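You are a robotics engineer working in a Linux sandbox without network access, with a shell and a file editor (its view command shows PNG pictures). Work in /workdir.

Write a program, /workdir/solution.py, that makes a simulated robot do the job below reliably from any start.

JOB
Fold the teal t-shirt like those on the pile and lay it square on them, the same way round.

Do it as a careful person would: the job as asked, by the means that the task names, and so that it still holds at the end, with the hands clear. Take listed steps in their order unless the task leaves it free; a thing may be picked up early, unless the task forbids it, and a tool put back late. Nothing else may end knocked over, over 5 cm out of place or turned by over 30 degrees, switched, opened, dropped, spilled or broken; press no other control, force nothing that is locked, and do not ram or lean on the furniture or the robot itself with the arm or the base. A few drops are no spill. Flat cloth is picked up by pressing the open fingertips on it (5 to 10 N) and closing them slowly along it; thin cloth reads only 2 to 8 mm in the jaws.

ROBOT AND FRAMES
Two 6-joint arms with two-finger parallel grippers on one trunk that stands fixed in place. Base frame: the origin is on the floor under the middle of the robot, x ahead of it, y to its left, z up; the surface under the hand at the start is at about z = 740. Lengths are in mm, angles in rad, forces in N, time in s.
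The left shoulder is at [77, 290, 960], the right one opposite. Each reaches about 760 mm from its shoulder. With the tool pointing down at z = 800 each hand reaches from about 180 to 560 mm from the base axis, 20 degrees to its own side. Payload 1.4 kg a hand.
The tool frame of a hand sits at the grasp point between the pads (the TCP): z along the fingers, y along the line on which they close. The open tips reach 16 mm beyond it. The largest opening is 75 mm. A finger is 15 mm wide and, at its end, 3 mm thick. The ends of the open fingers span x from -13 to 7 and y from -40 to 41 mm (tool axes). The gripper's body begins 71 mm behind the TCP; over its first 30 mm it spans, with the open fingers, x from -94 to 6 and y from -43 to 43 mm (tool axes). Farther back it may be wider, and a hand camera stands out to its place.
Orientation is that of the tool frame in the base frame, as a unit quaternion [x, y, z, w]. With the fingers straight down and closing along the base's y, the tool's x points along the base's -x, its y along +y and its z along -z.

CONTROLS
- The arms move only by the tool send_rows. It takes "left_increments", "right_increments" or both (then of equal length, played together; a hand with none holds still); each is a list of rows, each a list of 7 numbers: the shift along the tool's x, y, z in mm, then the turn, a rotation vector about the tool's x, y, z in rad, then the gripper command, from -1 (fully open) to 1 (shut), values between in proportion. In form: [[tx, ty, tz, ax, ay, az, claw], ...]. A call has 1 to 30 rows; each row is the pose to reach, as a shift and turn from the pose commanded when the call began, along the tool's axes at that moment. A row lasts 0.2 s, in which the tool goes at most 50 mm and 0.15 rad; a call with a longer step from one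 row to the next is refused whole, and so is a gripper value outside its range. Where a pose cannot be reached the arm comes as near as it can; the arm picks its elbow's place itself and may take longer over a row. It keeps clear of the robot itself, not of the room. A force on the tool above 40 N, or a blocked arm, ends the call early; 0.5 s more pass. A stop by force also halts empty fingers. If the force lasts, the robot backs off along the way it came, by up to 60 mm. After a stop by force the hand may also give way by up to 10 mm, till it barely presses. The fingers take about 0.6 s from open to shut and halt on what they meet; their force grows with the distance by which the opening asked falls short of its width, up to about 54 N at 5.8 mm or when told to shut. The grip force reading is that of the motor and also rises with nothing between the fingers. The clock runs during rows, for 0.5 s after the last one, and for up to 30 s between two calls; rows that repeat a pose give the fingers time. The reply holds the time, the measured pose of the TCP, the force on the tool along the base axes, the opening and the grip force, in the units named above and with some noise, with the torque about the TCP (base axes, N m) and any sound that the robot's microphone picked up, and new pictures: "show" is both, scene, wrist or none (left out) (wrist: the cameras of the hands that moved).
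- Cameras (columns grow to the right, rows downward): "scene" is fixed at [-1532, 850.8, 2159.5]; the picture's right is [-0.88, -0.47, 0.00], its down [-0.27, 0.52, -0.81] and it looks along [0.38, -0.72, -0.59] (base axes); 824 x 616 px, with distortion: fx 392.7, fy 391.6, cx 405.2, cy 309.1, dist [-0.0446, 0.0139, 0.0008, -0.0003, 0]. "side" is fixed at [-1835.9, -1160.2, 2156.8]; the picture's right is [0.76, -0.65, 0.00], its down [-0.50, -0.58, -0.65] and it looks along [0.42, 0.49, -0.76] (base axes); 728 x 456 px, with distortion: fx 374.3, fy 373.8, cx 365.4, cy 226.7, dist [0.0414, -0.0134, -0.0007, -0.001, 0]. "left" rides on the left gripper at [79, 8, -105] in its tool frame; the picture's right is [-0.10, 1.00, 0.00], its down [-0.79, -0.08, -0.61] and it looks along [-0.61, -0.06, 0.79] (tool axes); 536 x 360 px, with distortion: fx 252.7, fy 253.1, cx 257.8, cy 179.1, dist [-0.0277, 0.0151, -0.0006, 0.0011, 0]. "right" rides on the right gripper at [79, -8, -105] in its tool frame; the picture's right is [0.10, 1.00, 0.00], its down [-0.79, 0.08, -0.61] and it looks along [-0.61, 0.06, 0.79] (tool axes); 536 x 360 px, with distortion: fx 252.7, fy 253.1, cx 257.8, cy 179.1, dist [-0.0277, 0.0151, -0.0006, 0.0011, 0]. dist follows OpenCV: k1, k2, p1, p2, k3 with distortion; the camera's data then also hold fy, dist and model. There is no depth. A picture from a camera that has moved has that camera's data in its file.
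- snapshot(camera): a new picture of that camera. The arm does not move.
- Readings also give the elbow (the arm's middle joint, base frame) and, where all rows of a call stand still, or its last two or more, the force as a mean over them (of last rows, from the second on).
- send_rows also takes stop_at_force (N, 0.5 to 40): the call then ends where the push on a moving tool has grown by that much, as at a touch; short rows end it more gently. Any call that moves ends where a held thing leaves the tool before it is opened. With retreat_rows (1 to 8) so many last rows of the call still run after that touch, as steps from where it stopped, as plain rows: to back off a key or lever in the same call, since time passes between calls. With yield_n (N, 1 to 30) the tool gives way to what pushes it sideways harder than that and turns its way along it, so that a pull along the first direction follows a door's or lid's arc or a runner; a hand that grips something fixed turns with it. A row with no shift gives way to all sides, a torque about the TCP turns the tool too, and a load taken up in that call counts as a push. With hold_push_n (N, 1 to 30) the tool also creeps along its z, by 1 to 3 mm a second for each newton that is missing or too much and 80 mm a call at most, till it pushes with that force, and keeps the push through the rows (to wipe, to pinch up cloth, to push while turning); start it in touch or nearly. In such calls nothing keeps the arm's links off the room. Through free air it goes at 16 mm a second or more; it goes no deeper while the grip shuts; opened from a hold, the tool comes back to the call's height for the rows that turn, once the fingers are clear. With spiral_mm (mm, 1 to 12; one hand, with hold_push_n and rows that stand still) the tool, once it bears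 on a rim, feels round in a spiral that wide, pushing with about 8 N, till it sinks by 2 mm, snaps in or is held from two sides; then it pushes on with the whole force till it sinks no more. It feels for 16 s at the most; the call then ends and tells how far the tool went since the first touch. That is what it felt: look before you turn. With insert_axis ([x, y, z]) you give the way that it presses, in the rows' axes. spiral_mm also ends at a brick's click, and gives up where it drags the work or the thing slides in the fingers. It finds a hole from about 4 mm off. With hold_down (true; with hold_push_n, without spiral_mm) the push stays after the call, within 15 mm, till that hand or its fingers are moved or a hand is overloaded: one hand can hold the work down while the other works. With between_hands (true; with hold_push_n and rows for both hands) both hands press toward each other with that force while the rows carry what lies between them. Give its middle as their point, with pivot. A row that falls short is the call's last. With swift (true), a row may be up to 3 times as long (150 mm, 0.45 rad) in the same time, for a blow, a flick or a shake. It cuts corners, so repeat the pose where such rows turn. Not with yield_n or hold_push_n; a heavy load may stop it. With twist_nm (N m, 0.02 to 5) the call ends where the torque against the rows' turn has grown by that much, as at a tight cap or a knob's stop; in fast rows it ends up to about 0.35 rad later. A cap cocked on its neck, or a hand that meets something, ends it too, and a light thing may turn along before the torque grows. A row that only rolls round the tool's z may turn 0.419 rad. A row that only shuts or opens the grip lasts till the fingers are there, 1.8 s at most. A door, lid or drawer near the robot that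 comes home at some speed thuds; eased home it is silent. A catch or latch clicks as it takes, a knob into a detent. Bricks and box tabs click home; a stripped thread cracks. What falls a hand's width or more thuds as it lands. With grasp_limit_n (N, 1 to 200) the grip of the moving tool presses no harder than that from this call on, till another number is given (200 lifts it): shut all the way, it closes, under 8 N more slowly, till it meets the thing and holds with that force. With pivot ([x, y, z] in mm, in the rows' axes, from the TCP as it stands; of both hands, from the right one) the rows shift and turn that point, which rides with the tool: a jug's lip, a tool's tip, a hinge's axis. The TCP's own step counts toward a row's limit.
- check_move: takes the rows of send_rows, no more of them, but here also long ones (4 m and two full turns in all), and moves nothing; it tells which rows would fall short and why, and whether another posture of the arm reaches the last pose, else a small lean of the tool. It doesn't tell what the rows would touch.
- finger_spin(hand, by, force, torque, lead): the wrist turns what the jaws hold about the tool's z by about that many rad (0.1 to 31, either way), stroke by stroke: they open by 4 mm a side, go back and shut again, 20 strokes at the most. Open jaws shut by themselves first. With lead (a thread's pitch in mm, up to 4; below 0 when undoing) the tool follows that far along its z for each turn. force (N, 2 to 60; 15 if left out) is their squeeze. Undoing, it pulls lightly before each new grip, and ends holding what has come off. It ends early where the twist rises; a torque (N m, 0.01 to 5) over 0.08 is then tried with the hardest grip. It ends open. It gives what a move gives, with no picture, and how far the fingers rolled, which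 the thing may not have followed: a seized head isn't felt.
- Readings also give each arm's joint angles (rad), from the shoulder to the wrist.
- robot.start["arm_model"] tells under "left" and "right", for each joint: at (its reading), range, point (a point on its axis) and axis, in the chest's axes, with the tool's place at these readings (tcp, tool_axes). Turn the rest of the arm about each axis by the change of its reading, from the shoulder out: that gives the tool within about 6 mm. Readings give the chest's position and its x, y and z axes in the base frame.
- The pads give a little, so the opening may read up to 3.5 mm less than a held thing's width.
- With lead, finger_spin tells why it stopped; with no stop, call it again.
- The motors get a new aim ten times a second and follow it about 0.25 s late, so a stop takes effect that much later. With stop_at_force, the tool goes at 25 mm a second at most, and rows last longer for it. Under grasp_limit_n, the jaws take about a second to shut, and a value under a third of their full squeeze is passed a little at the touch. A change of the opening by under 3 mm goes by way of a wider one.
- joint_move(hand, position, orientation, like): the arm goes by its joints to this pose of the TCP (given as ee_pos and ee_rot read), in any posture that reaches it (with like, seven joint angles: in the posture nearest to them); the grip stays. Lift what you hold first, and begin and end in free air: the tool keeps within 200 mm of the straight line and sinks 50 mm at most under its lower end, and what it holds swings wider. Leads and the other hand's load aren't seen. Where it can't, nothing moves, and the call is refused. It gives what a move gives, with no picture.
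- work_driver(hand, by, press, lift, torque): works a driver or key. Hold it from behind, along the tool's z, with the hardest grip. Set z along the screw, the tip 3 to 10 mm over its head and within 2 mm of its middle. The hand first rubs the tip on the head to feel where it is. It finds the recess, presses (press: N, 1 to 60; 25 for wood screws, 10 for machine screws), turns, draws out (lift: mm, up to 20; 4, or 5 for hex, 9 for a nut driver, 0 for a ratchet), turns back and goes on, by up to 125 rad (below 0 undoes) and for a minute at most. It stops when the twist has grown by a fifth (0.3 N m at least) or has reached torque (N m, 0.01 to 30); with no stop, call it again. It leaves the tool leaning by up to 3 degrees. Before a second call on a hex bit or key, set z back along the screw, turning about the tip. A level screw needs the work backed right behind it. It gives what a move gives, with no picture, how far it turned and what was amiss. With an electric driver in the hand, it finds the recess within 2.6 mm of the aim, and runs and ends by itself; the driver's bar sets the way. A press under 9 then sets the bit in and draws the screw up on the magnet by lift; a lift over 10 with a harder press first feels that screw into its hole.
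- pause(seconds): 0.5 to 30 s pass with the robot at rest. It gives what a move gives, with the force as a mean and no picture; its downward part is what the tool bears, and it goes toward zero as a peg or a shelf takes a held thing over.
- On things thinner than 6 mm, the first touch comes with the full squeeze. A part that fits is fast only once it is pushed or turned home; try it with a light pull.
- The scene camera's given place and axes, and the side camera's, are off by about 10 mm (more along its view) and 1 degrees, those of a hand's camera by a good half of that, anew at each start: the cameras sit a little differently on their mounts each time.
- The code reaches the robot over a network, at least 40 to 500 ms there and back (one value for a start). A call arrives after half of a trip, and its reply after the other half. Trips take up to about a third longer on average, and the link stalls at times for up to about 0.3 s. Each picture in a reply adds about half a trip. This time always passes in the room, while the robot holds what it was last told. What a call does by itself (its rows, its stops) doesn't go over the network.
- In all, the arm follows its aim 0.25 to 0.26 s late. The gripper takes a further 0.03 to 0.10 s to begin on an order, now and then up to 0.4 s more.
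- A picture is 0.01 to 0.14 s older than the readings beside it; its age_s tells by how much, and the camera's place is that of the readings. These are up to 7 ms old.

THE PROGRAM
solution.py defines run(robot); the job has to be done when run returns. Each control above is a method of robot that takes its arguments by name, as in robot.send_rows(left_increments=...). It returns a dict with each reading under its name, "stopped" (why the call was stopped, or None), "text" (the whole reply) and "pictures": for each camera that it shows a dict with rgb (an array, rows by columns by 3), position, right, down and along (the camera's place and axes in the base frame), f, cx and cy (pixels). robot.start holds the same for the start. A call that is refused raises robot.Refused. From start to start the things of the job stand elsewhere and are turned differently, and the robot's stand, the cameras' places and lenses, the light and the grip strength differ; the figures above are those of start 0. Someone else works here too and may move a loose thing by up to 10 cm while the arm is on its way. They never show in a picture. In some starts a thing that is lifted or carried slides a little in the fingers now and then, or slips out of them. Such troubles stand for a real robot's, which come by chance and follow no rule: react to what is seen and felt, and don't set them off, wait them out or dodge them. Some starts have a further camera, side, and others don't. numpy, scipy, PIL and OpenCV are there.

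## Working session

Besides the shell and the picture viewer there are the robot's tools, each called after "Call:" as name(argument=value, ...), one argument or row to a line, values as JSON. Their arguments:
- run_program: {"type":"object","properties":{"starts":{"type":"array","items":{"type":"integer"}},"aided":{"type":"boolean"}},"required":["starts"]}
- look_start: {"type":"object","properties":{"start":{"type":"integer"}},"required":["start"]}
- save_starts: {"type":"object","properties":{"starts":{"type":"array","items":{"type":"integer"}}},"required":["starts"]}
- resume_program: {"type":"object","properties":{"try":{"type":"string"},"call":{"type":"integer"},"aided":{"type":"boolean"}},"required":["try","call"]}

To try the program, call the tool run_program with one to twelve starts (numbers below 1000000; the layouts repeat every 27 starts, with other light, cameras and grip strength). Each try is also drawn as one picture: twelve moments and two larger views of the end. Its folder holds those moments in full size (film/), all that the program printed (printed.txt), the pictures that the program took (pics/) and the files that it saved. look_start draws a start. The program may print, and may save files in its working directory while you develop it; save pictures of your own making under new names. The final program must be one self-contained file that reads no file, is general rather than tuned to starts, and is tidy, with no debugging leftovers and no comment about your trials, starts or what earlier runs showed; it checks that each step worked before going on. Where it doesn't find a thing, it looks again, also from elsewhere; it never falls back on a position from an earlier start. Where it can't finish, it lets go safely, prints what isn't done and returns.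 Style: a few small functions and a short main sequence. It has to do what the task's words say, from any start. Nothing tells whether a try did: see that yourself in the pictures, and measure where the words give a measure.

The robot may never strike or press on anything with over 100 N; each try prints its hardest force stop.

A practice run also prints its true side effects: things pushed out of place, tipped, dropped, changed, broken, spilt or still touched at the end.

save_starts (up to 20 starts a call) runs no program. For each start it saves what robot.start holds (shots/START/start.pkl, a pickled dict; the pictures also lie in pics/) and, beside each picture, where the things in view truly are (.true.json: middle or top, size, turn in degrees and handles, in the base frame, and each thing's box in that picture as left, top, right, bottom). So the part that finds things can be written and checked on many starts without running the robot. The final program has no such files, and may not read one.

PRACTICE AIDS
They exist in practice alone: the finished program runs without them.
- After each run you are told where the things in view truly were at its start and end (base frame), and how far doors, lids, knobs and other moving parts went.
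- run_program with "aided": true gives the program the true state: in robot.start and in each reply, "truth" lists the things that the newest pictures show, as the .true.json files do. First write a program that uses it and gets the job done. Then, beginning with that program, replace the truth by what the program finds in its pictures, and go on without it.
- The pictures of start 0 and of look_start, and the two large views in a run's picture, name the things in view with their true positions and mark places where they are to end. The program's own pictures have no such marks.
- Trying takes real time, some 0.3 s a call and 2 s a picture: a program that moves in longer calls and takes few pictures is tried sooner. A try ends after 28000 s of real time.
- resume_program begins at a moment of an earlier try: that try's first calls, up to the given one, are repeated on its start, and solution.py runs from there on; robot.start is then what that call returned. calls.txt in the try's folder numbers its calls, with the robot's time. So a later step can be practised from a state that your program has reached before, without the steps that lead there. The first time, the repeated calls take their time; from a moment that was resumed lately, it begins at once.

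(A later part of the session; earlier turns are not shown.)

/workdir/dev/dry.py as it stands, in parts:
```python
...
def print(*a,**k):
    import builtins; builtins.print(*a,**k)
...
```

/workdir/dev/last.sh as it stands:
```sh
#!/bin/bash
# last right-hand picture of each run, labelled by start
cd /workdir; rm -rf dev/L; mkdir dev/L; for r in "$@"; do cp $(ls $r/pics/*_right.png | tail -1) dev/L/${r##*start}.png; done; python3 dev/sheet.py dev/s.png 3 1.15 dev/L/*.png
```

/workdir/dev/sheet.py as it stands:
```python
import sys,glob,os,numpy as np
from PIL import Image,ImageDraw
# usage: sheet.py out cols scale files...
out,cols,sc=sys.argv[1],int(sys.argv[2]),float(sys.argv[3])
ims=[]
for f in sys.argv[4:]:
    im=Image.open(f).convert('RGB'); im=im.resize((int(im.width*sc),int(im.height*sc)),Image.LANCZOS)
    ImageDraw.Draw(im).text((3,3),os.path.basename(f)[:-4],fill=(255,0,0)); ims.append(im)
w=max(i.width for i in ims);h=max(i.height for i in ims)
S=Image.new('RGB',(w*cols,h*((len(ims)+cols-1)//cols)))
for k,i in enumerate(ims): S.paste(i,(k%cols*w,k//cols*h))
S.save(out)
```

Call:
run_program(
  starts=[1035,1036,1037,1038,1039,1040,1041,1042,1043,1044,1045,1046],
)

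```text
start 1035: the program ran to its end; ended at 197 s after 81 calls; force stops 0; side effects: none; picture: runs/050_start1035/film.png
truly, at the start (base frame, mm): teal t-shirt middle [481.0, 97.0, 742.0]; folded teal t-shirt middle [460.0, -331.0, 792.0], turned -86.0 degrees; folded teal t-shirt middle [473.0, -328.0, 771.0], turned -85.0 degrees; folded teal t-shirt middle [466.0, -325.0, 750.0], turned -88.0 degrees
truly, at the end (base frame, mm): teal t-shirt middle [445.0, -341.0, 813.0]; folded teal t-shirt middle [455.0, -345.0, 792.0], turned -89.0 degrees; folded teal t-shirt middle [473.0, -328.0, 771.0], turned -85.0 degrees; folded teal t-shirt middle [466.0, -325.0, 750.0], turned -88.0 degrees

start 1036: the program ran to its end; ended at 211 s after 91 calls; force stops 0; side effects: none; picture: runs/050_start1036/film.png
truly, at the start (base frame, mm): teal t-shirt middle [437.0, 91.0, 742.0]; folded teal t-shirt middle [339.0, -372.0, 792.0], turned -114.0 degrees; folded teal t-shirt middle [346.0, -376.0, 771.0], turned -113.0 degrees; folded teal t-shirt middle [342.0, -366.0, 750.0], turned -116.0 degrees
truly, at the end (base frame, mm): teal t-shirt middle [338.0, -366.0, 814.0]; folded teal t-shirt middle [336.0, -378.0, 792.0], turned -114.0 degrees; folded teal t-shirt middle [345.0, -376.0, 771.0], turned -113.0 degrees; folded teal t-shirt middle [342.0, -366.0, 750.0], turned -116.0 degrees

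start 1037: the program ran to its end; ended at 227 s after 91 calls; force stops 0; side effects: none; picture: runs/050_start1037/film.png
truly, at the start (base frame, mm): teal t-shirt middle [430.0, 78.0, 742.0]; folded teal t-shirt middle [371.0, -405.0, 792.0], turned -89.0 degrees; folded teal t-shirt middle [384.0, -404.0, 771.0], turned -88.0 degrees; folded teal t-shirt middle [376.0, -401.0, 750.0], turned -90.0 degrees
truly, at the end (base frame, mm): teal t-shirt middle [368.0, -414.0, 814.0]; folded teal t-shirt middle [372.0, -408.0, 792.0], turned -89.0 degrees; folded teal t-shirt middle [384.0, -404.0, 771.0], turned -88.0 degrees; folded teal t-shirt middle [376.0, -401.0, 750.0], turned -90.0 degrees

start 1038: the program ran to its end; ended at 280 s after 141 calls; force stops 3, the hardest at 40 N; side effects: none; picture: runs/050_start1038/film.png
truly, at the start (base frame, mm): teal t-shirt middle [443.0, 75.0, 742.0]; folded teal t-shirt middle [417.0, -407.0, 792.0], turned -85.0 degrees; folded teal t-shirt middle [430.0, -403.0, 771.0], turned -83.0 degrees; folded teal t-shirt middle [423.0, -400.0, 750.0], turned -86.0 degrees
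truly, at the end (base frame, mm): teal t-shirt middle [448.0, -19.0, 747.0]; folded teal t-shirt middle [417.0, -407.0, 792.0], turned -85.0 degrees; folded teal t-shirt middle [430.0, -403.0, 771.0], turned -83.0 degrees; folded teal t-shirt middle [423.0, -400.0, 750.0], turned -86.0 degrees
Trying again: the fingers do not get hold of the cloth.
Trying again: the fingers do not get hold of the cloth.
Trying again: the fingers do not get hold of the cloth.
Not done: the shirt is not folded and not on the pile (the fingers do not get hold of the cloth).

start 1039: the program ran to its end; ended at 196 s after 82 calls; force stops 0; side effects: none; picture: runs/050_start1039/film.png
truly, at the start (base frame, mm): teal t-shirt middle [424.0, 61.0, 742.0]; folded teal t-shirt middle [365.0, -415.0, 792.0], turned -122.0 degrees; folded teal t-shirt middle [370.0, -418.0, 771.0], turned -121.0 degrees; folded teal t-shirt middle [367.0, -410.0, 750.0], turned -124.0 degrees
truly, at the end (base frame, mm): teal t-shirt middle [361.0, -418.0, 814.0]; folded teal t-shirt middle [362.0, -420.0, 792.0], turned -122.0 degrees; folded teal t-shirt middle [370.0, -418.0, 771.0], turned -121.0 degrees; folded teal t-shirt middle [367.0, -410.0, 750.0], turned -124.0 degrees

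start 1040: the program ran to its end; ended at 232 s after 90 calls; force stops 0; side effects: none; picture: runs/050_start1040/film.png
truly, at the start (base frame, mm): teal t-shirt middle [426.0, 61.0, 742.0]; folded teal t-shirt middle [383.0, -398.0, 792.0], turned -92.0 degrees; folded teal t-shirt middle [394.0, -401.0, 771.0], turned -91.0 degrees; folded teal t-shirt middle [387.0, -397.0, 750.0], turned -94.0 degrees
truly, at the end (base frame, mm): teal t-shirt middle [381.0, -397.0, 813.0]; folded teal t-shirt middle [384.0, -405.0, 792.0], turned -92.0 degrees; folded teal t-shirt middle [394.0, -401.0, 771.0], turned -91.0 degrees

start 1041: the program ran to its end; ended at 197 s after 87 calls; force stops 0; side effects: none; picture: runs/050_start1041/film.png
truly, at the start (base frame, mm): teal t-shirt middle [441.0, 38.0, 742.0]; folded teal t-shirt middle [309.0, -431.0, 792.0], turned -82.0 degrees; folded teal t-shirt middle [321.0, -426.0, 771.0], turned -81.0 degrees; folded teal t-shirt middle [315.0, -422.0, 750.0], turned -83.0 degrees
truly, at the end (base frame, mm): teal t-shirt middle [309.0, -423.0, 811.0]; folded teal t-shirt middle [310.0, -436.0, 792.0], turned -81.0 degrees; folded teal t-shirt middle [321.0, -426.0, 771.0], turned -81.0 degrees

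start 1042: the program ran to its end; ended at 200 s after 80 calls; force stops 0; side effects: none; picture: runs/050_start1042/film.png
truly, at the start (base frame, mm): teal t-shirt middle [496.0, 123.0, 742.0]; folded teal t-shirt middle [393.0, -320.0, 792.0], turned -102.0 degrees; folded teal t-shirt middle [402.0, -331.0, 771.0], turned -101.0 degrees; folded teal t-shirt middle [397.0, -322.0, 750.0], turned -104.0 degrees
truly, at the end (base frame, mm): teal t-shirt middle [386.0, -322.0, 814.0]; folded teal t-shirt middle [392.0, -327.0, 792.0], turned -101.0 degrees; folded teal t-shirt middle [402.0, -331.0, 771.0], turned -101.0 degrees; folded teal t-shirt middle [397.0, -323.0, 750.0], turned -104.0 degrees

start 1043: the program ran to its end; ended at 199 s after 81 calls; force stops 0; side effects: none; picture: runs/050_start1043/film.png
truly, at the start (base frame, mm): teal t-shirt middle [451.0, 56.0, 742.0]; folded teal t-shirt middle [382.0, -382.0, 792.0], turned -66.0 degrees; folded teal t-shirt middle [392.0, -384.0, 771.0], turned -65.0 degrees; folded teal t-shirt middle [384.0, -380.0, 750.0], turned -67.0 degrees
truly, at the end (base frame, mm): teal t-shirt middle [387.0, -390.0, 813.0]; folded teal t-shirt middle [383.0, -385.0, 792.0], turned -66.0 degrees; folded teal t-shirt middle [392.0, -384.0, 771.0], turned -65.0 degrees; folded teal t-shirt middle [384.0, -380.0, 750.0], turned -67.0 degrees

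start 1044: the program ran to its end; ended at 205 s after 90 calls; force stops 0; side effects: none; picture: runs/050_start1044/film.png
truly, at the start (base frame, mm): teal t-shirt middle [406.0, 39.0, 742.0]; folded teal t-shirt middle [326.0, -399.0, 792.0], turned -102.0 degrees; folded teal t-shirt middle [335.0, -410.0, 771.0], turned -101.0 degrees; folded teal t-shirt middle [330.0, -401.0, 750.0], turned -103.0 degrees
truly, at the end (base frame, mm): teal t-shirt middle [317.0, -398.0, 815.0]; folded teal t-shirt middle [325.0, -407.0, 792.0], turned -101.0 degrees; folded teal t-shirt middle [335.0, -410.0, 771.0], turned -101.0 degrees

start 1045: the program ran to its end; ended at 197 s after 84 calls; force stops 0; side effects: none; picture: runs/050_start1045/film.png
truly, at the start (base frame, mm): teal t-shirt middle [438.0, 126.0, 742.0]; folded teal t-shirt middle [294.0, -314.0, 792.0], turned -103.0 degrees; folded teal t-shirt middle [303.0, -325.0, 771.0], turned -102.0 degrees; folded teal t-shirt middle [298.0, -316.0, 750.0], turned -104.0 degrees
truly, at the end (base frame, mm): teal t-shirt middle [291.0, -318.0, 813.0]; folded teal t-shirt middle [293.0, -322.0, 792.0], turned -102.0 degrees; folded teal t-shirt middle [303.0, -325.0, 771.0], turned -102.0 degrees; folded teal t-shirt middle [298.0, -316.0, 750.0], turned -104.0 degrees

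start 1046: the program ran to its end; ended at 198 s after 87 calls; force stops 0; side effects: none; picture: runs/050_start1046/film.png
truly, at the start (base frame, mm): teal t-shirt middle [485.0, 80.0, 742.0]; folded teal t-shirt middle [453.0, -431.0, 792.0], turned -68.0 degrees; folded teal t-shirt middle [463.0, -432.0, 771.0], turned -67.0 degrees; folded teal t-shirt middle [456.0, -428.0, 750.0], turned -69.0 degrees
truly, at the end (base frame, mm): teal t-shirt middle [454.0, -442.0, 814.0]; folded teal t-shirt middle [455.0, -436.0, 792.0], turned -68.0 degrees; folded teal t-shirt middle [463.0, -432.0, 771.0], turned -67.0 degrees; folded teal t-shirt middle [456.0, -428.0, 750.0], turned -69.0 degrees
```

```bash
cd /workdir && md5sum solution.py && dev/last.sh runs/050_* && grep -c joint_move runs/050_*/calls.txt | tr '\n' ' '; cat runs/050_*/printed.txt
```

```text
782071b94840d1cd2ff88d36d80c9ad7  solution.py
runs/050_start1035/calls.txt:0 runs/050_start1036/calls.txt:0 runs/050_start1037/calls.txt:0 runs/050_start1038/calls.txt:4 runs/050_start1039/calls.txt:0 runs/050_start1040/calls.txt:0 runs/050_start1041/calls.txt:0 runs/050_start1042/calls.txt:0 runs/050_start1043/calls.txt:0 runs/050_start1044/calls.txt:0 runs/050_start1045/calls.txt:0 runs/050_start1046/calls.txt:0 Trying again: the fingers do not get hold of the cloth.
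Trying again: the fingers do not get hold of the cloth.
Trying again: the fingers do not get hold of the cloth.
Not done: the shirt is not folded and not on the pile (the fingers do not get hold of the cloth).
```

View /workdir/dev/s.png

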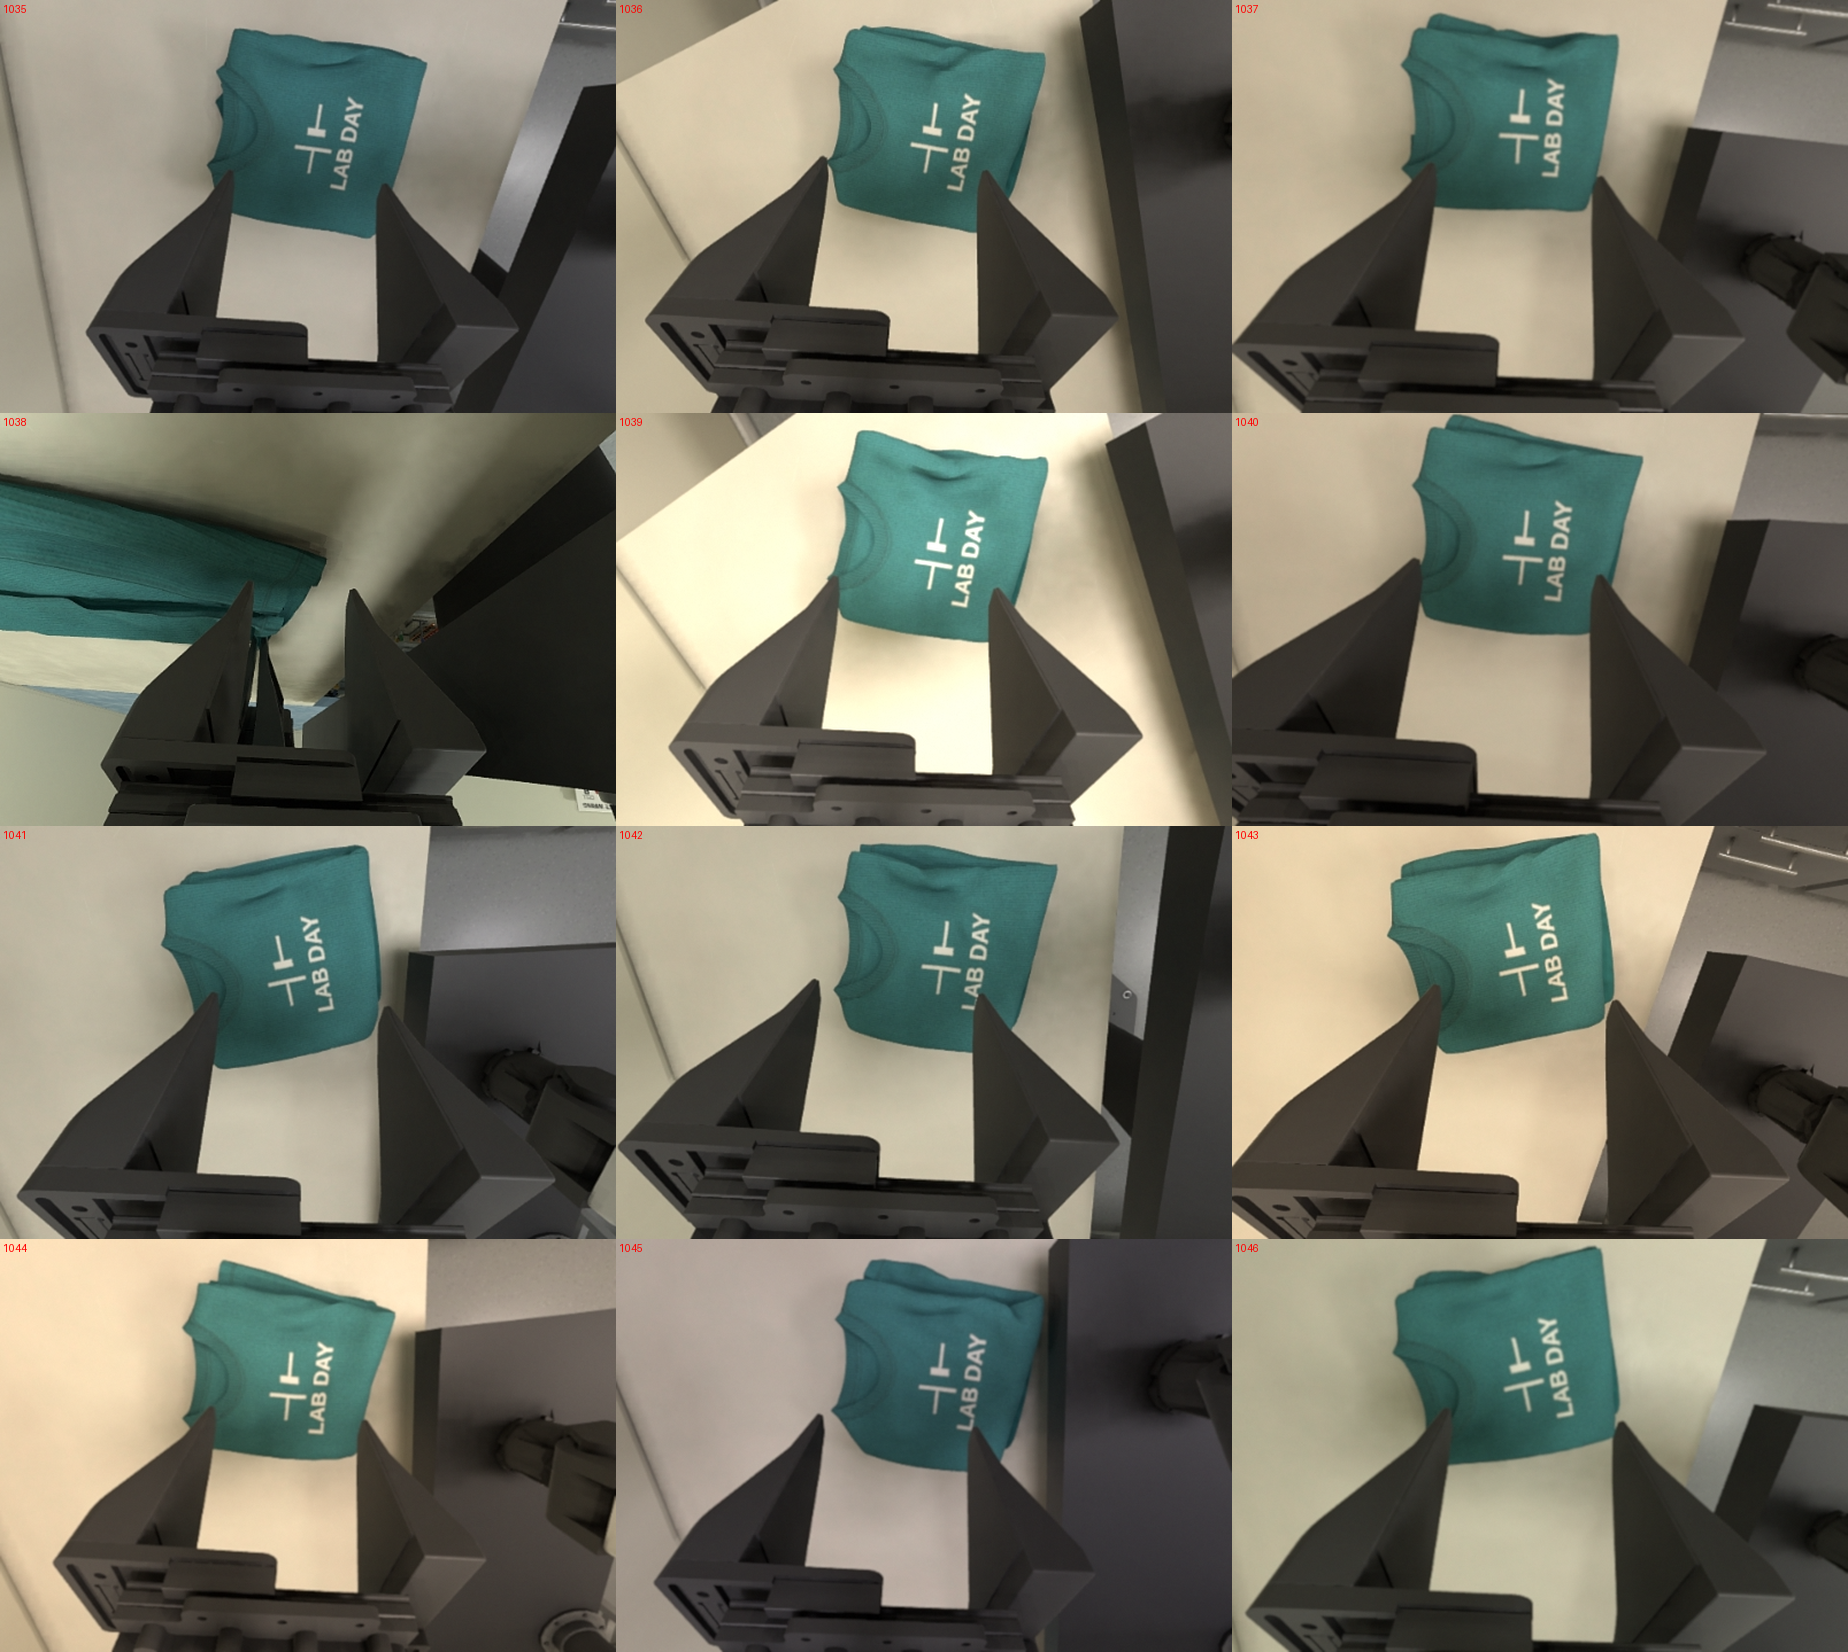

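```bash
cd /workdir && sed -n '44,90p' runs/050_start1038/calls.txt | awk '{printf "%s:%.1f%s ", $1, $2-p, ($4=="send_rows"?"":"J"); p=$2}'; echo; ls runs/050_start1038/pics/*.png | xargs -n1 basename | tr '\n' ' '; python3 dev/sheet.py dev/s.png 4 0.88 $(ls runs/050_start1038/pics/*.png | awk -F/ '$NF>="065"' | head -12); printf 'import pickle\ndef run(robot):\n    print(robot.start["stopped"], robot.start["text"])\n    pickle.dump(robot.start, open("start.pkl", "wb"))\n' > solution.py
```

```text
44:96.7 45:4.1 46:1.7 47:2.3 48:1.7 49:1.3 50:1.9 51:2.1 52:1.3 53:1.3 54:1.2 55:1.9 56:2.1 57:1.3 58:1.3 59:1.1 60:2.0 61:1.2 62:0.9J 63:2.5 64:1.9 65:1.3 66:1.3 67:3.7 68:3.9 69:4.1 70:2.5 71:1.7 72:1.3 73:1.9 74:1.3 75:2.1 76:1.3 77:1.2 78:1.3 79:1.8 80:2.1 81:1.3 82:1.3 83:1.2 84:1.9 85:1.3 86:0.9J 87:2.5 88:1.9 89:1.3 90:1.2 
000_left.png 000_right.png 000_scene.png 000_side.png 001_left.png 001_right.png 002_left.png 002_right.png 003_left.png 003_right.png 007_left.png 017_right.png 031_left.png 031_right.png 032_left.png 032_right.png 035_right.png 046_left.png 060_left.png 060_right.png 062_left.png 062_right.png 064_left.png 064_right.png 071_right.png 077_right.png 091_left.png 091_right.png 093_left.png 093_right.png 100_right.png 106_right.png 119_left.png 119_right.png 122_left.png 122_right.png 130_right.png 135_right.png 148_left.png 148_right.png 151_left.png 151_right.png 157_left.png 157_right.png 163_right.png 
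```

View /workdir/dev/s.png

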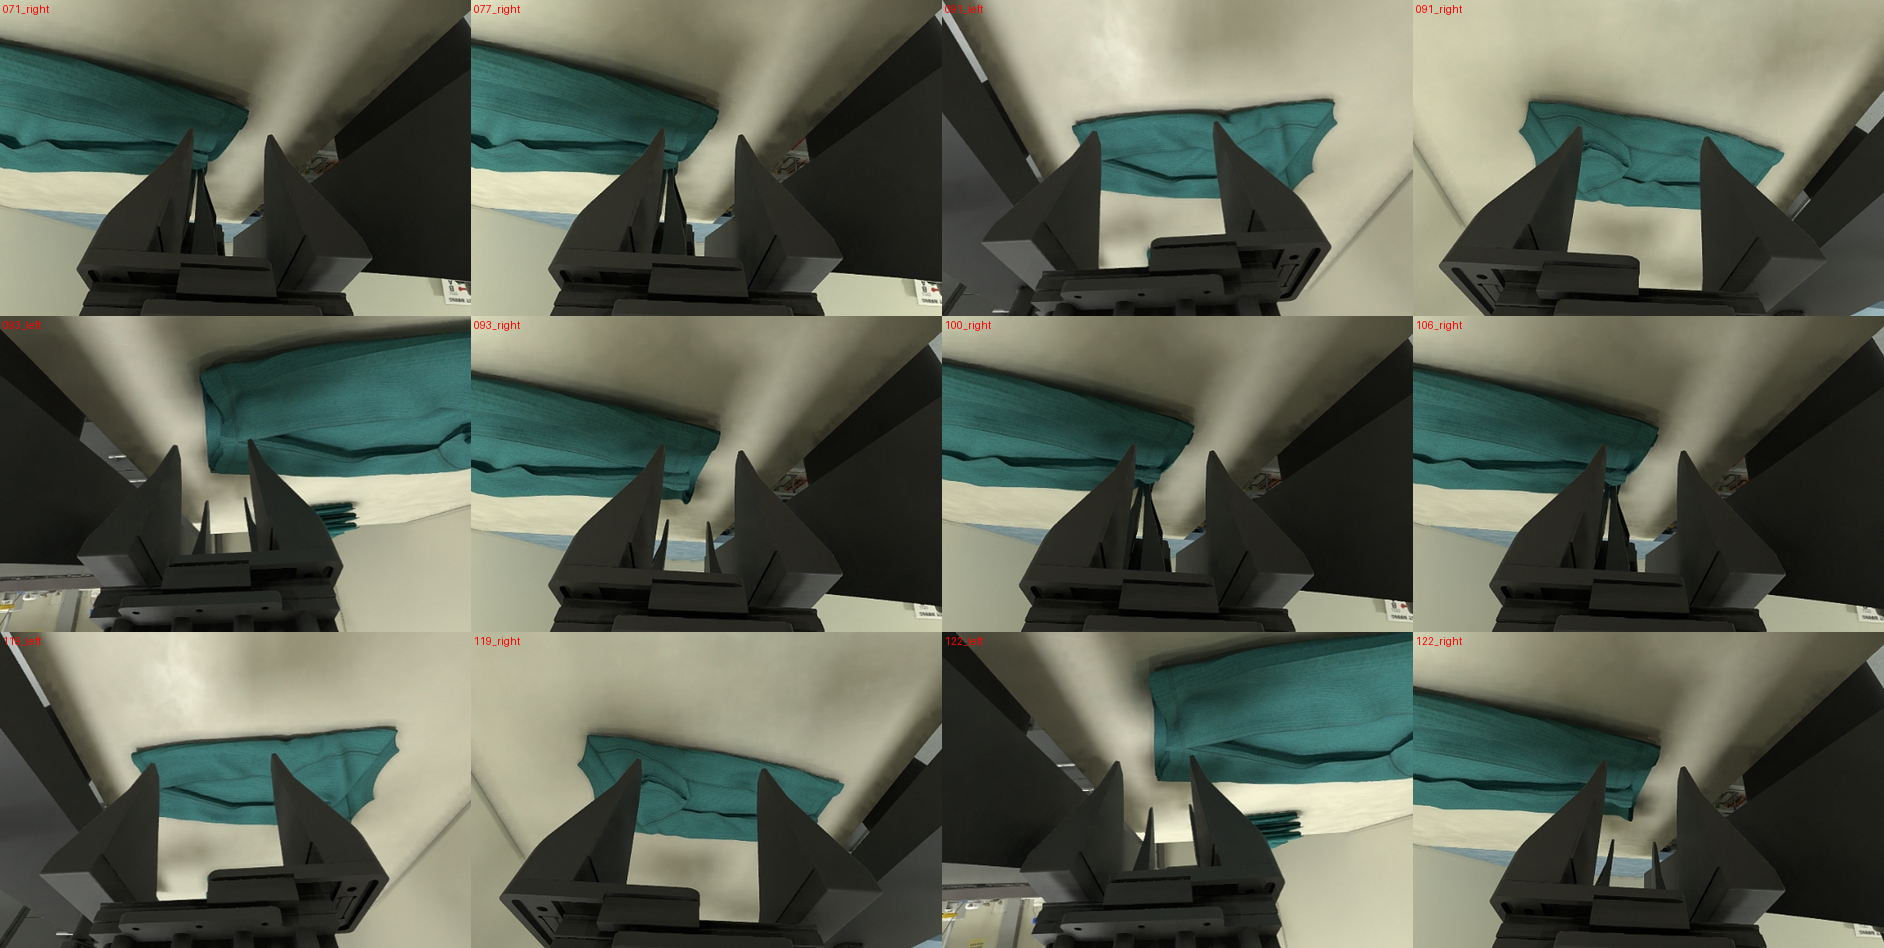

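Call:
resume_program(
  try="050_start1038",
  call=48,
)

```text
start 1038: the program ran to its end; ended at 107 s after 0 calls; force stops 0; side effects: none; picture: runs/051_start1038/film.png
truly, at the start (base frame, mm): teal t-shirt middle [443.0, 75.0, 742.0]; folded teal t-shirt middle [417.0, -407.0, 792.0], turned -85.0 degrees; folded teal t-shirt middle [430.0, -403.0, 771.0], turned -83.0 degrees; folded teal t-shirt middle [423.0, -400.0, 750.0], turned -86.0 degrees
truly, at the end (base frame, mm): teal t-shirt middle [451.0, -18.0, 747.0]; folded teal t-shirt middle [423.0, -400.0, 750.0], turned -86.0 degrees; folded teal t-shirt middle [417.0, -407.0, 792.0], turned -85.0 degrees; folded teal t-shirt middle [430.0, -403.0, 771.0], turned -83.0 degrees
None clock: 106.5
left_ee_pos: [237.1, 47.1, 800.2]
left_ee_rot: [0.668, 0.701, -0.178, 0.174]
left_wrist_force: [0.2, 0.0, 1.1]
left_mean force: [0.39, 0.04, 1.12]
left_moment: [0.04, 0.06, -0.03]
left_gripper_width: 44.5
left_grasp_force: 0.2
left_joint angles: [0.871, 0.206, 0.0, 2.417, 0.115, 1.26, -0.586]
left_elbow: [109.1, 244.2, 1213.3]
right_ee_pos: [244.8, -94.6, 801.3]
right_ee_rot: [0.713, -0.66, -0.159, -0.176]
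right_wrist_force: [0.8, 0.1, 1.6]
right_mean force: [-0.06, -0.18, 0.99]
right_moment: [-0.02, 0.01, 0.04]
right_gripper_width: 45.2
right_grasp_force: 0.1
right_joint angles: [0.749, 0.11, 0.0, 2.517, 0.173, 1.23, -0.838]
right_elbow: [98.0, -264.1, 1223.5]
left joints allow a turn about the tool's z of: [0.349, -2.793]
right joints allow a turn about the tool's z of: [3.142, -0.349]
chest position: [-0.2, -0.2, 959.9]
chest axes: [[1.0, 0.0, 0.0], [0.0, 1.0, 0.0], [0.0, 0.0, 1.0]]
```

Call:
resume_program(
  try="050_start1038",
  call=50,
)

```text
start 1038: the program ran to its end; ended at 110 s after 0 calls; force stops 0; side effects: lw tee is still touched; picture: runs/052_start1038/film.png
truly, at the start (base frame, mm): teal t-shirt middle [443.0, 75.0, 742.0]; folded teal t-shirt middle [417.0, -407.0, 792.0], turned -85.0 degrees; folded teal t-shirt middle [430.0, -403.0, 771.0], turned -83.0 degrees; folded teal t-shirt middle [423.0, -400.0, 750.0], turned -86.0 degrees
truly, at the end (base frame, mm): teal t-shirt middle [451.0, -18.0, 747.0]; folded teal t-shirt middle [423.0, -400.0, 750.0], turned -86.0 degrees; folded teal t-shirt middle [417.0, -407.0, 792.0], turned -85.0 degrees; folded teal t-shirt middle [430.0, -403.0, 771.0], turned -83.0 degrees
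None clock: 109.7
left_ee_pos: [235.4, 38.4, 762.9]
left_ee_rot: [0.666, 0.702, -0.178, 0.181]
left_wrist_force: [-1.5, 2.1, 8.6]
left_moment: [0.05, -0.16, 0.01]
left_gripper_width: 44.7
left_grasp_force: 0.1
left_joint angles: [0.895, 0.353, 0.0, 2.449, -0.084, 1.272, -0.559]
left_elbow: [129.5, 210.9, 1203.8]
right_ee_pos: [233.6, -94.9, 760.1]
right_ee_rot: [0.711, -0.663, -0.159, -0.172]
right_wrist_force: [-1.2, -2.7, 11.7]
right_moment: [-0.04, -0.15, -0.01]
right_gripper_width: 44.7
right_grasp_force: 0.1
right_joint angles: [0.78, 0.255, 0.0, 2.595, -0.054, 1.243, -0.803]
right_elbow: [121.5, -240.6, 1213.8]
left joints allow a turn about the tool's z of: [0.175, -0.524]
right joints allow a turn about the tool's z of: [0.698, 0.0]
chest position: [-0.4, -0.2, 959.9]
chest axes: [[1.0, 0.0, 0.0002], [0.0, 1.0, 0.0], [-0.0002, 0.0, 1.0]]
```

Call:
resume_program(
  try="050_start1038",
  call=51,
)

```text
start 1038: the program ran to its end; ended at 112 s after 0 calls; force stops 0; side effects: lw tee is still touched; picture: runs/053_start1038/film.png
truly, at the start (base frame, mm): teal t-shirt middle [443.0, 75.0, 742.0]; folded teal t-shirt middle [417.0, -407.0, 792.0], turned -85.0 degrees; folded teal t-shirt middle [430.0, -403.0, 771.0], turned -83.0 degrees; folded teal t-shirt middle [423.0, -400.0, 750.0], turned -86.0 degrees
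truly, at the end (base frame, mm): teal t-shirt middle [451.0, -19.0, 747.0]; folded teal t-shirt middle [423.0, -400.0, 750.0], turned -86.0 degrees; folded teal t-shirt middle [417.0, -407.0, 792.0], turned -85.0 degrees; folded teal t-shirt middle [430.0, -403.0, 771.0], turned -83.0 degrees
None clock: 111.8
left_ee_pos: [255.2, 32.3, 763.8]
left_ee_rot: [0.666, 0.699, -0.19, 0.18]
left_wrist_force: [-3.6, 1.0, 4.9]
left_moment: [0.01, -0.02, 0.05]
left_gripper_width: 3.0
left_grasp_force: 51.9
left_joint angles: [0.843, 0.398, 0.0, 2.37, -0.037, 1.227, -0.606]
left_elbow: [141.5, 206.9, 1198.8]
right_ee_pos: [249.5, -92.6, 759.2]
right_ee_rot: [0.711, -0.662, -0.172, -0.164]
right_wrist_force: [-3.9, -1.6, 6.2]
right_moment: [0.0, 0.04, -0.01]
right_gripper_width: 0.0
right_grasp_force: 42.7
right_joint angles: [0.726, 0.305, 0.0, 2.519, 0.007, 1.199, -0.859]
right_elbow: [134.5, -235.6, 1210.8]
left joints allow a turn about the tool's z of: [0.873, -1.047]
right joints allow a turn about the tool's z of: [1.222, -1.047]
chest position: [-0.3, -0.2, 959.9]
chest axes: [[1.0, 0.0, 0.0002], [0.0, 1.0, 0.0], [-0.0002, 0.0, 1.0]]
```

Call:
resume_program(
  try="050_start1038",
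  call=60,
)

```text
start 1038: the program ran to its end; ended at 125 s after 0 calls; force stops 1, the hardest at 40 N; side effects: lw tee is still touched; picture: runs/054_start1038/film.png
truly, at the start (base frame, mm): teal t-shirt middle [443.0, 75.0, 742.0]; folded teal t-shirt middle [417.0, -407.0, 792.0], turned -85.0 degrees; folded teal t-shirt middle [430.0, -403.0, 771.0], turned -83.0 degrees; folded teal t-shirt middle [423.0, -400.0, 750.0], turned -86.0 degrees
truly, at the end (base frame, mm): teal t-shirt middle [451.0, -19.0, 747.0]; folded teal t-shirt middle [423.0, -400.0, 750.0], turned -86.0 degrees; folded teal t-shirt middle [417.0, -407.0, 792.0], turned -85.0 degrees; folded teal t-shirt middle [430.0, -403.0, 771.0], turned -83.0 degrees
stopped in row 6 (right hand): the force on the tool passed its limit at 40 N (the readings are from after the stop); the commanded pose is now the measured one clock: 125.3
left_ee_pos: [255.5, 31.2, 764.6]
left_ee_rot: [0.665, 0.699, -0.193, 0.18]
left_wrist_force: [-1.3, 0.2, 2.9]
left_moment: [0.02, -0.04, 0.01]
left_gripper_width: 3.0
left_grasp_force: 51.9
left_joint angles: [0.841, 0.398, 0.0, 2.365, -0.033, 1.22, -0.606]
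left_elbow: [142.5, 206.9, 1198.8]
right_ee_pos: [233.3, -94.6, 760.5]
right_ee_rot: [0.715, -0.659, -0.16, -0.172]
right_wrist_force: [-0.9, -1.0, 5.1]
right_moment: [0.02, -0.11, -0.01]
right_gripper_width: 44.3
right_grasp_force: 0.1
right_joint angles: [0.78, 0.253, 0.0, 2.595, -0.052, 1.237, -0.813]
right_elbow: [121.5, -240.6, 1214.8]
right joints allow a turn about the tool's z of: [0.698, -0.175]
chest position: [-0.3, -0.2, 959.9]
chest axes: [[1.0, 0.0, 0.0001], [0.0, 1.0, 0.0], [-0.0001, 0.0, 1.0]]
stops so far: 1, the hardest at 40 N
stopped in row 6 (right hand): the force on the tool passed its limit at 40 N (the readings are from after the stop); the commanded pose is now the measured one
```

```bash
cd /workdir && cp dev/final_044.py solution.py && awk '/> fold_in_half/{n++} n==1' runs/039_start1010/log.txt | head -18 | cut -c1-230
```

```text
> fold_in_half
[54] send_rows t=135.8 real 3 l:[291.0, 78.1, 845.7] F[1.9, -0.5, -1.1] w45.1 r:[291.4, -109.7, 844.4] F[2.1, 0.2, -0.5] w44.8
       fold_in_half l aim [300.3  68.6 830. ] err [-7.8  8.7 -4.9] r aim [298.7 -95.4 830. ] err [-7.3 -9.2 -3.7]
> take_edge
[55] send_rows t=137.8 real 5 l:[235.3, 51.6, 801.8] F[-0.3, -0.1, 1.4] w45.1 r:[237.3, -84.2, 798.3] F[0.5, -0.8, 1.1] w44.8
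       take_edge l aim [243.8  48.4 786. ] err [-4.4  3.9 -5.5] r aim [242.2 -75.6 786. ] err [-3.8 -4.  -6.3] apart 129 5.9 5.9
    fit edge_shift ['[ 0.4 -0. ]', 'miss[1.2 3.2 5. ]']
    fit edge_shift ['[-2.8 12.2]', 'miss[2.4 3.4 6.1]']
[56] send_rows t=139.4 real 2 l:[235.1, 52.7, 789.3] F[-0.1, 0.5, 1.7] w45.1 r:[231.1, -76.2, 784.1] F[-0.2, -0.6, 0.5] w44.8
       take_edge l aim [244.2  48.4 772. ] err [-5.1  5.3 -4.4] r aim [239.4 -63.4 772. ] err [-7.1 -8.  -6.1] apart 116 5.9 5.9
> press
[57] send_rows t=141.5 real 22 l:[237.0, 49.8, 765.3] F[-1.6, 2.0, 7.3] w45.2 r:[236.2, -70.6, 762.4] F[-2.2, -2.9, 8.4] w44.7
       press l aim [244.2  48.4 742. ] err [-3.1  1.9  1.9] r aim [239.4 -63.4 742. ] err [-1.5 -2.3  2. ] apart 116 5.9 5.9
< press {'l': -2.0, 'r': -2.0}
[58] send_rows t=143.7 real 54 l:[262.0, 43.9, 766.2] F[-3.2, 1.8, 3.4] w2.6 r:[261.2, -63.4, 762.7] F[-3.7, -0.7, 3.1] w3.7
       take_edge l aim [266.7  48.1 742. ] err [-1.2 -5.2  2.9] r aim [261.9 -63.7 742. ] err [0.5 5.7 2.7] apart 117 5.9 5.9
< take_edge {'l': '[ 0.4 -0.   0. ]', 'r': '[-2.8 12.2  0. ]'}
[59] send_rows t=147.3 real 80 l:[466.1, 50.7, 912.0] F[-2.5, 1.0, -0.4] w2.6 r:[466.0, -85.8, 907.3] F[-3.0, -0.9, -1.1] w3.7
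```

```bash
cd /workdir && cat > solution.py <<'E'
import numpy as np, cv2
from scipy.spatial.transform import Rotation
def run(robot):
    R=Rotation.from_quat(robot.start['right_ee_rot']).as_matrix(); rows=[]
    def shot():
        ims=[robot.snapshot(camera=c)['pictures'][c]['rgb'][70:270,150:400] for c in ('right','left')]
        rows.append(np.vstack([i[::-1,::-1] for i in ims]))
    shot()
    for gap in (30,15,0):
        d=R.T@[7.5,0,0]
        r=robot.send_rows(right_increments=[[*(d*k).tolist(),0,0,0,1-2*(gap+15*(1-k))/75] for k in (.5,1)])
        print(r['right_ee_pos'],r['right_wrist_force'],r['right_moment'],r['right_gripper_width']); shot()
    cv2.imwrite('close.png',cv2.resize(np.hstack(rows)[...,::-1],None,fx=1.9,fy=1.9,interpolation=cv2.INTER_CUBIC))
E
```

```text
(no output)
```

Call:
resume_program(
  try="050_start1038",
  call=50,
)

```text
start 1038: the program ran to its end; ended at 115 s after 11 calls; force stops 0; side effects: lw tee is still touched; picture: runs/055_start1038/film.png
truly, at the start (base frame, mm): teal t-shirt middle [443.0, 75.0, 742.0]; folded teal t-shirt middle [417.0, -407.0, 792.0], turned -85.0 degrees; folded teal t-shirt middle [430.0, -403.0, 771.0], turned -83.0 degrees; folded teal t-shirt middle [423.0, -400.0, 750.0], turned -86.0 degrees
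truly, at the end (base frame, mm): teal t-shirt middle [451.0, -18.0, 747.0]; folded teal t-shirt middle [423.0, -400.0, 750.0], turned -86.0 degrees; folded teal t-shirt middle [417.0, -407.0, 792.0], turned -85.0 degrees; folded teal t-shirt middle [430.0, -403.0, 771.0], turned -83.0 degrees
[238.5, -94.2, 760.0] [-3.0, -3.4, 11.3] [-0.05, -0.14, -0.02] 29.7
[241.4, -94.5, 759.8] [-4.4, -1.7, 10.9] [-0.02, -0.04, -0.04] 14.8
[247.1, -94.0, 759.5] [-3.6, -3.1, 11.1] [-0.01, 0.06, -0.08] 0.0
```

```bash
cd /workdir && cp dev/final_044.py solution.py && python3 -c "
import cv2,numpy as np
a=cv2.imread('runs/055_start1038/close.png'); cv2.imwrite('dev/s.png',(255*(a/255.)**0.6).astype(np.uint8))"
```

```text
(no output)
```

View /workdir/dev/s.png

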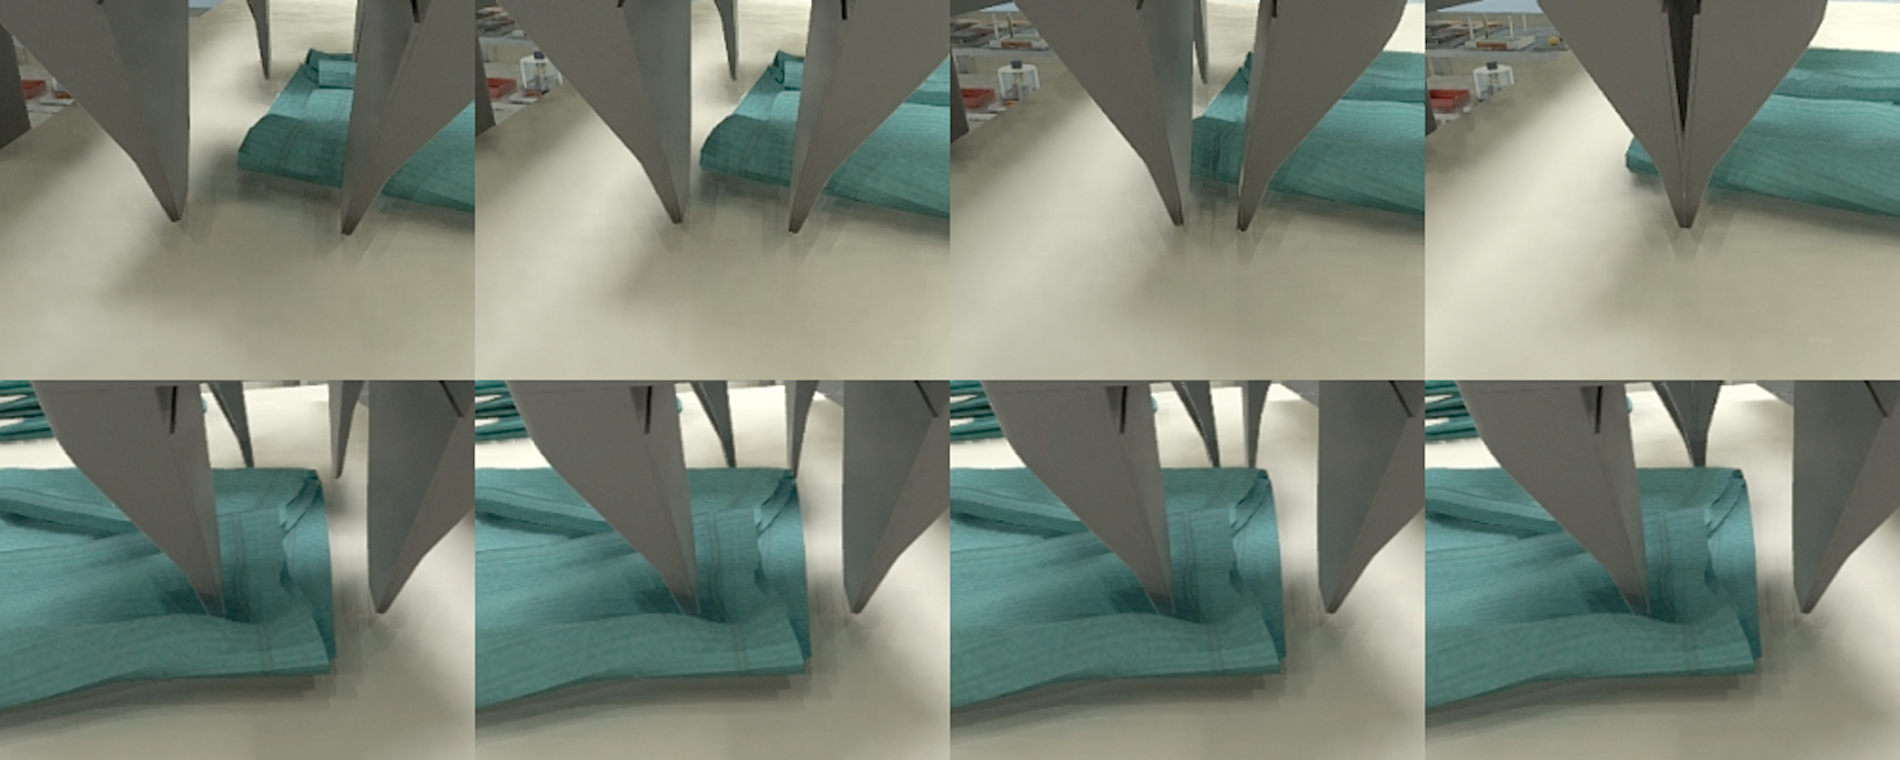

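```bash
cd /workdir && python3 - <<'E'
import re,glob,numpy as np
for f in sorted(glob.glob('runs/03[239]_*/log.txt')+glob.glob('runs/043_*/log.txt')):
    L=open(f).read()
    if '> fold_in_half' not in L: continue
    i=L.index('> fold_in_half'); t=eval(re.findall(r"truth (\{.*\})",L[:i])[-1]); loc=re.findall(r"< locate (.*)",L[:i])[-1]
    c=np.array(t['corners']); h=c[np.argsort(c[:,0])[:2]]; h=h[np.argsort(-h[:,1])]
    j=L.index('< press',i); line=L[:j].strip().split('\n')[-1]
    a={s:np.array(x.split(),float)+np.array(e.split(),float) for s,x,e in re.findall(r'([lr]) aim \[(.*?)\] err \[(.*?)\]',line)}
    w=re.findall(r' w([\d.]+)',L[j:].split('\n')[1])
    print(f[5:-8].ljust(14),'hem',h[0],h[1],'width',h[0,1]-h[1,1],'inside l %.0f r %.0f'%(h[0,1]-a['l'][1],a['r'][1]-h[1,1]),w,loc[:42])
E
printf 'import pickle\ndef run(robot):\n    print([t for t in robot.start["truth"] if t["name"]=="teal t-shirt"])\n' > solution.py
```

```text
Traceback (most recent call last):
  File "<stdin>", line 7, in <module>
ValueError: substring not found
```

Call:
resume_program(
  try="050_start1038",
  call=48,
  aided=true,
)

```text
start 1038: the program ran to its end; ended at 107 s after 0 calls; force stops 0; side effects: none; picture: runs/056_start1038/film.png
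truly, at the start (base frame, mm): teal t-shirt middle [443.0, 75.0, 742.0]; folded teal t-shirt middle [417.0, -407.0, 792.0], turned -85.0 degrees; folded teal t-shirt middle [430.0, -403.0, 771.0], turned -83.0 degrees; folded teal t-shirt middle [423.0, -400.0, 750.0], turned -86.0 degrees
truly, at the end (base frame, mm): teal t-shirt middle [451.0, -18.0, 747.0]; folded teal t-shirt middle [423.0, -400.0, 750.0], turned -86.0 degrees; folded teal t-shirt middle [417.0, -407.0, 792.0], turned -85.0 degrees; folded teal t-shirt middle [430.0, -403.0, 771.0], turned -83.0 degrees
[{'name': 'teal t-shirt', 'centre': [451.0, -18.0, 747.0], 'corners': [[221.0, -79.0, 752.0], [627.0, -122.0, 746.0], [633.0, 80.0, 744.0], [236.0, 74.0, 752.0]], 'top_z': 769.0}]
```

```bash
cd /workdir && cp dev/final_044.py solution.py; P=runs/050_start1038/pics; python3 dev/sheet.py dev/s.png 4 0.88 $P/031_left.png $P/031_right.png $P/032_left.png $P/032_right.png $P/060_left.png $P/060_right.png $P/062_left.png $P/062_right.png $P/064_left.png $P/064_right.png; cat $P/064_right.json
```

```text
{"position": [257.6, -212.0, 858.3], "right": [-0.9845, -0.1528, -0.0854], "down": [-0.1416, 0.4096, 0.9012], "along": [-0.1027, 0.8994, -0.4248], "f": 252.7, "cx": 257.8, "cy": 179.1, "fy": 253.1, "dist": [-0.0277, 0.0151, -0.0006, 0.0011, 0], "model": "radial", "age_s": 0.132}
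```

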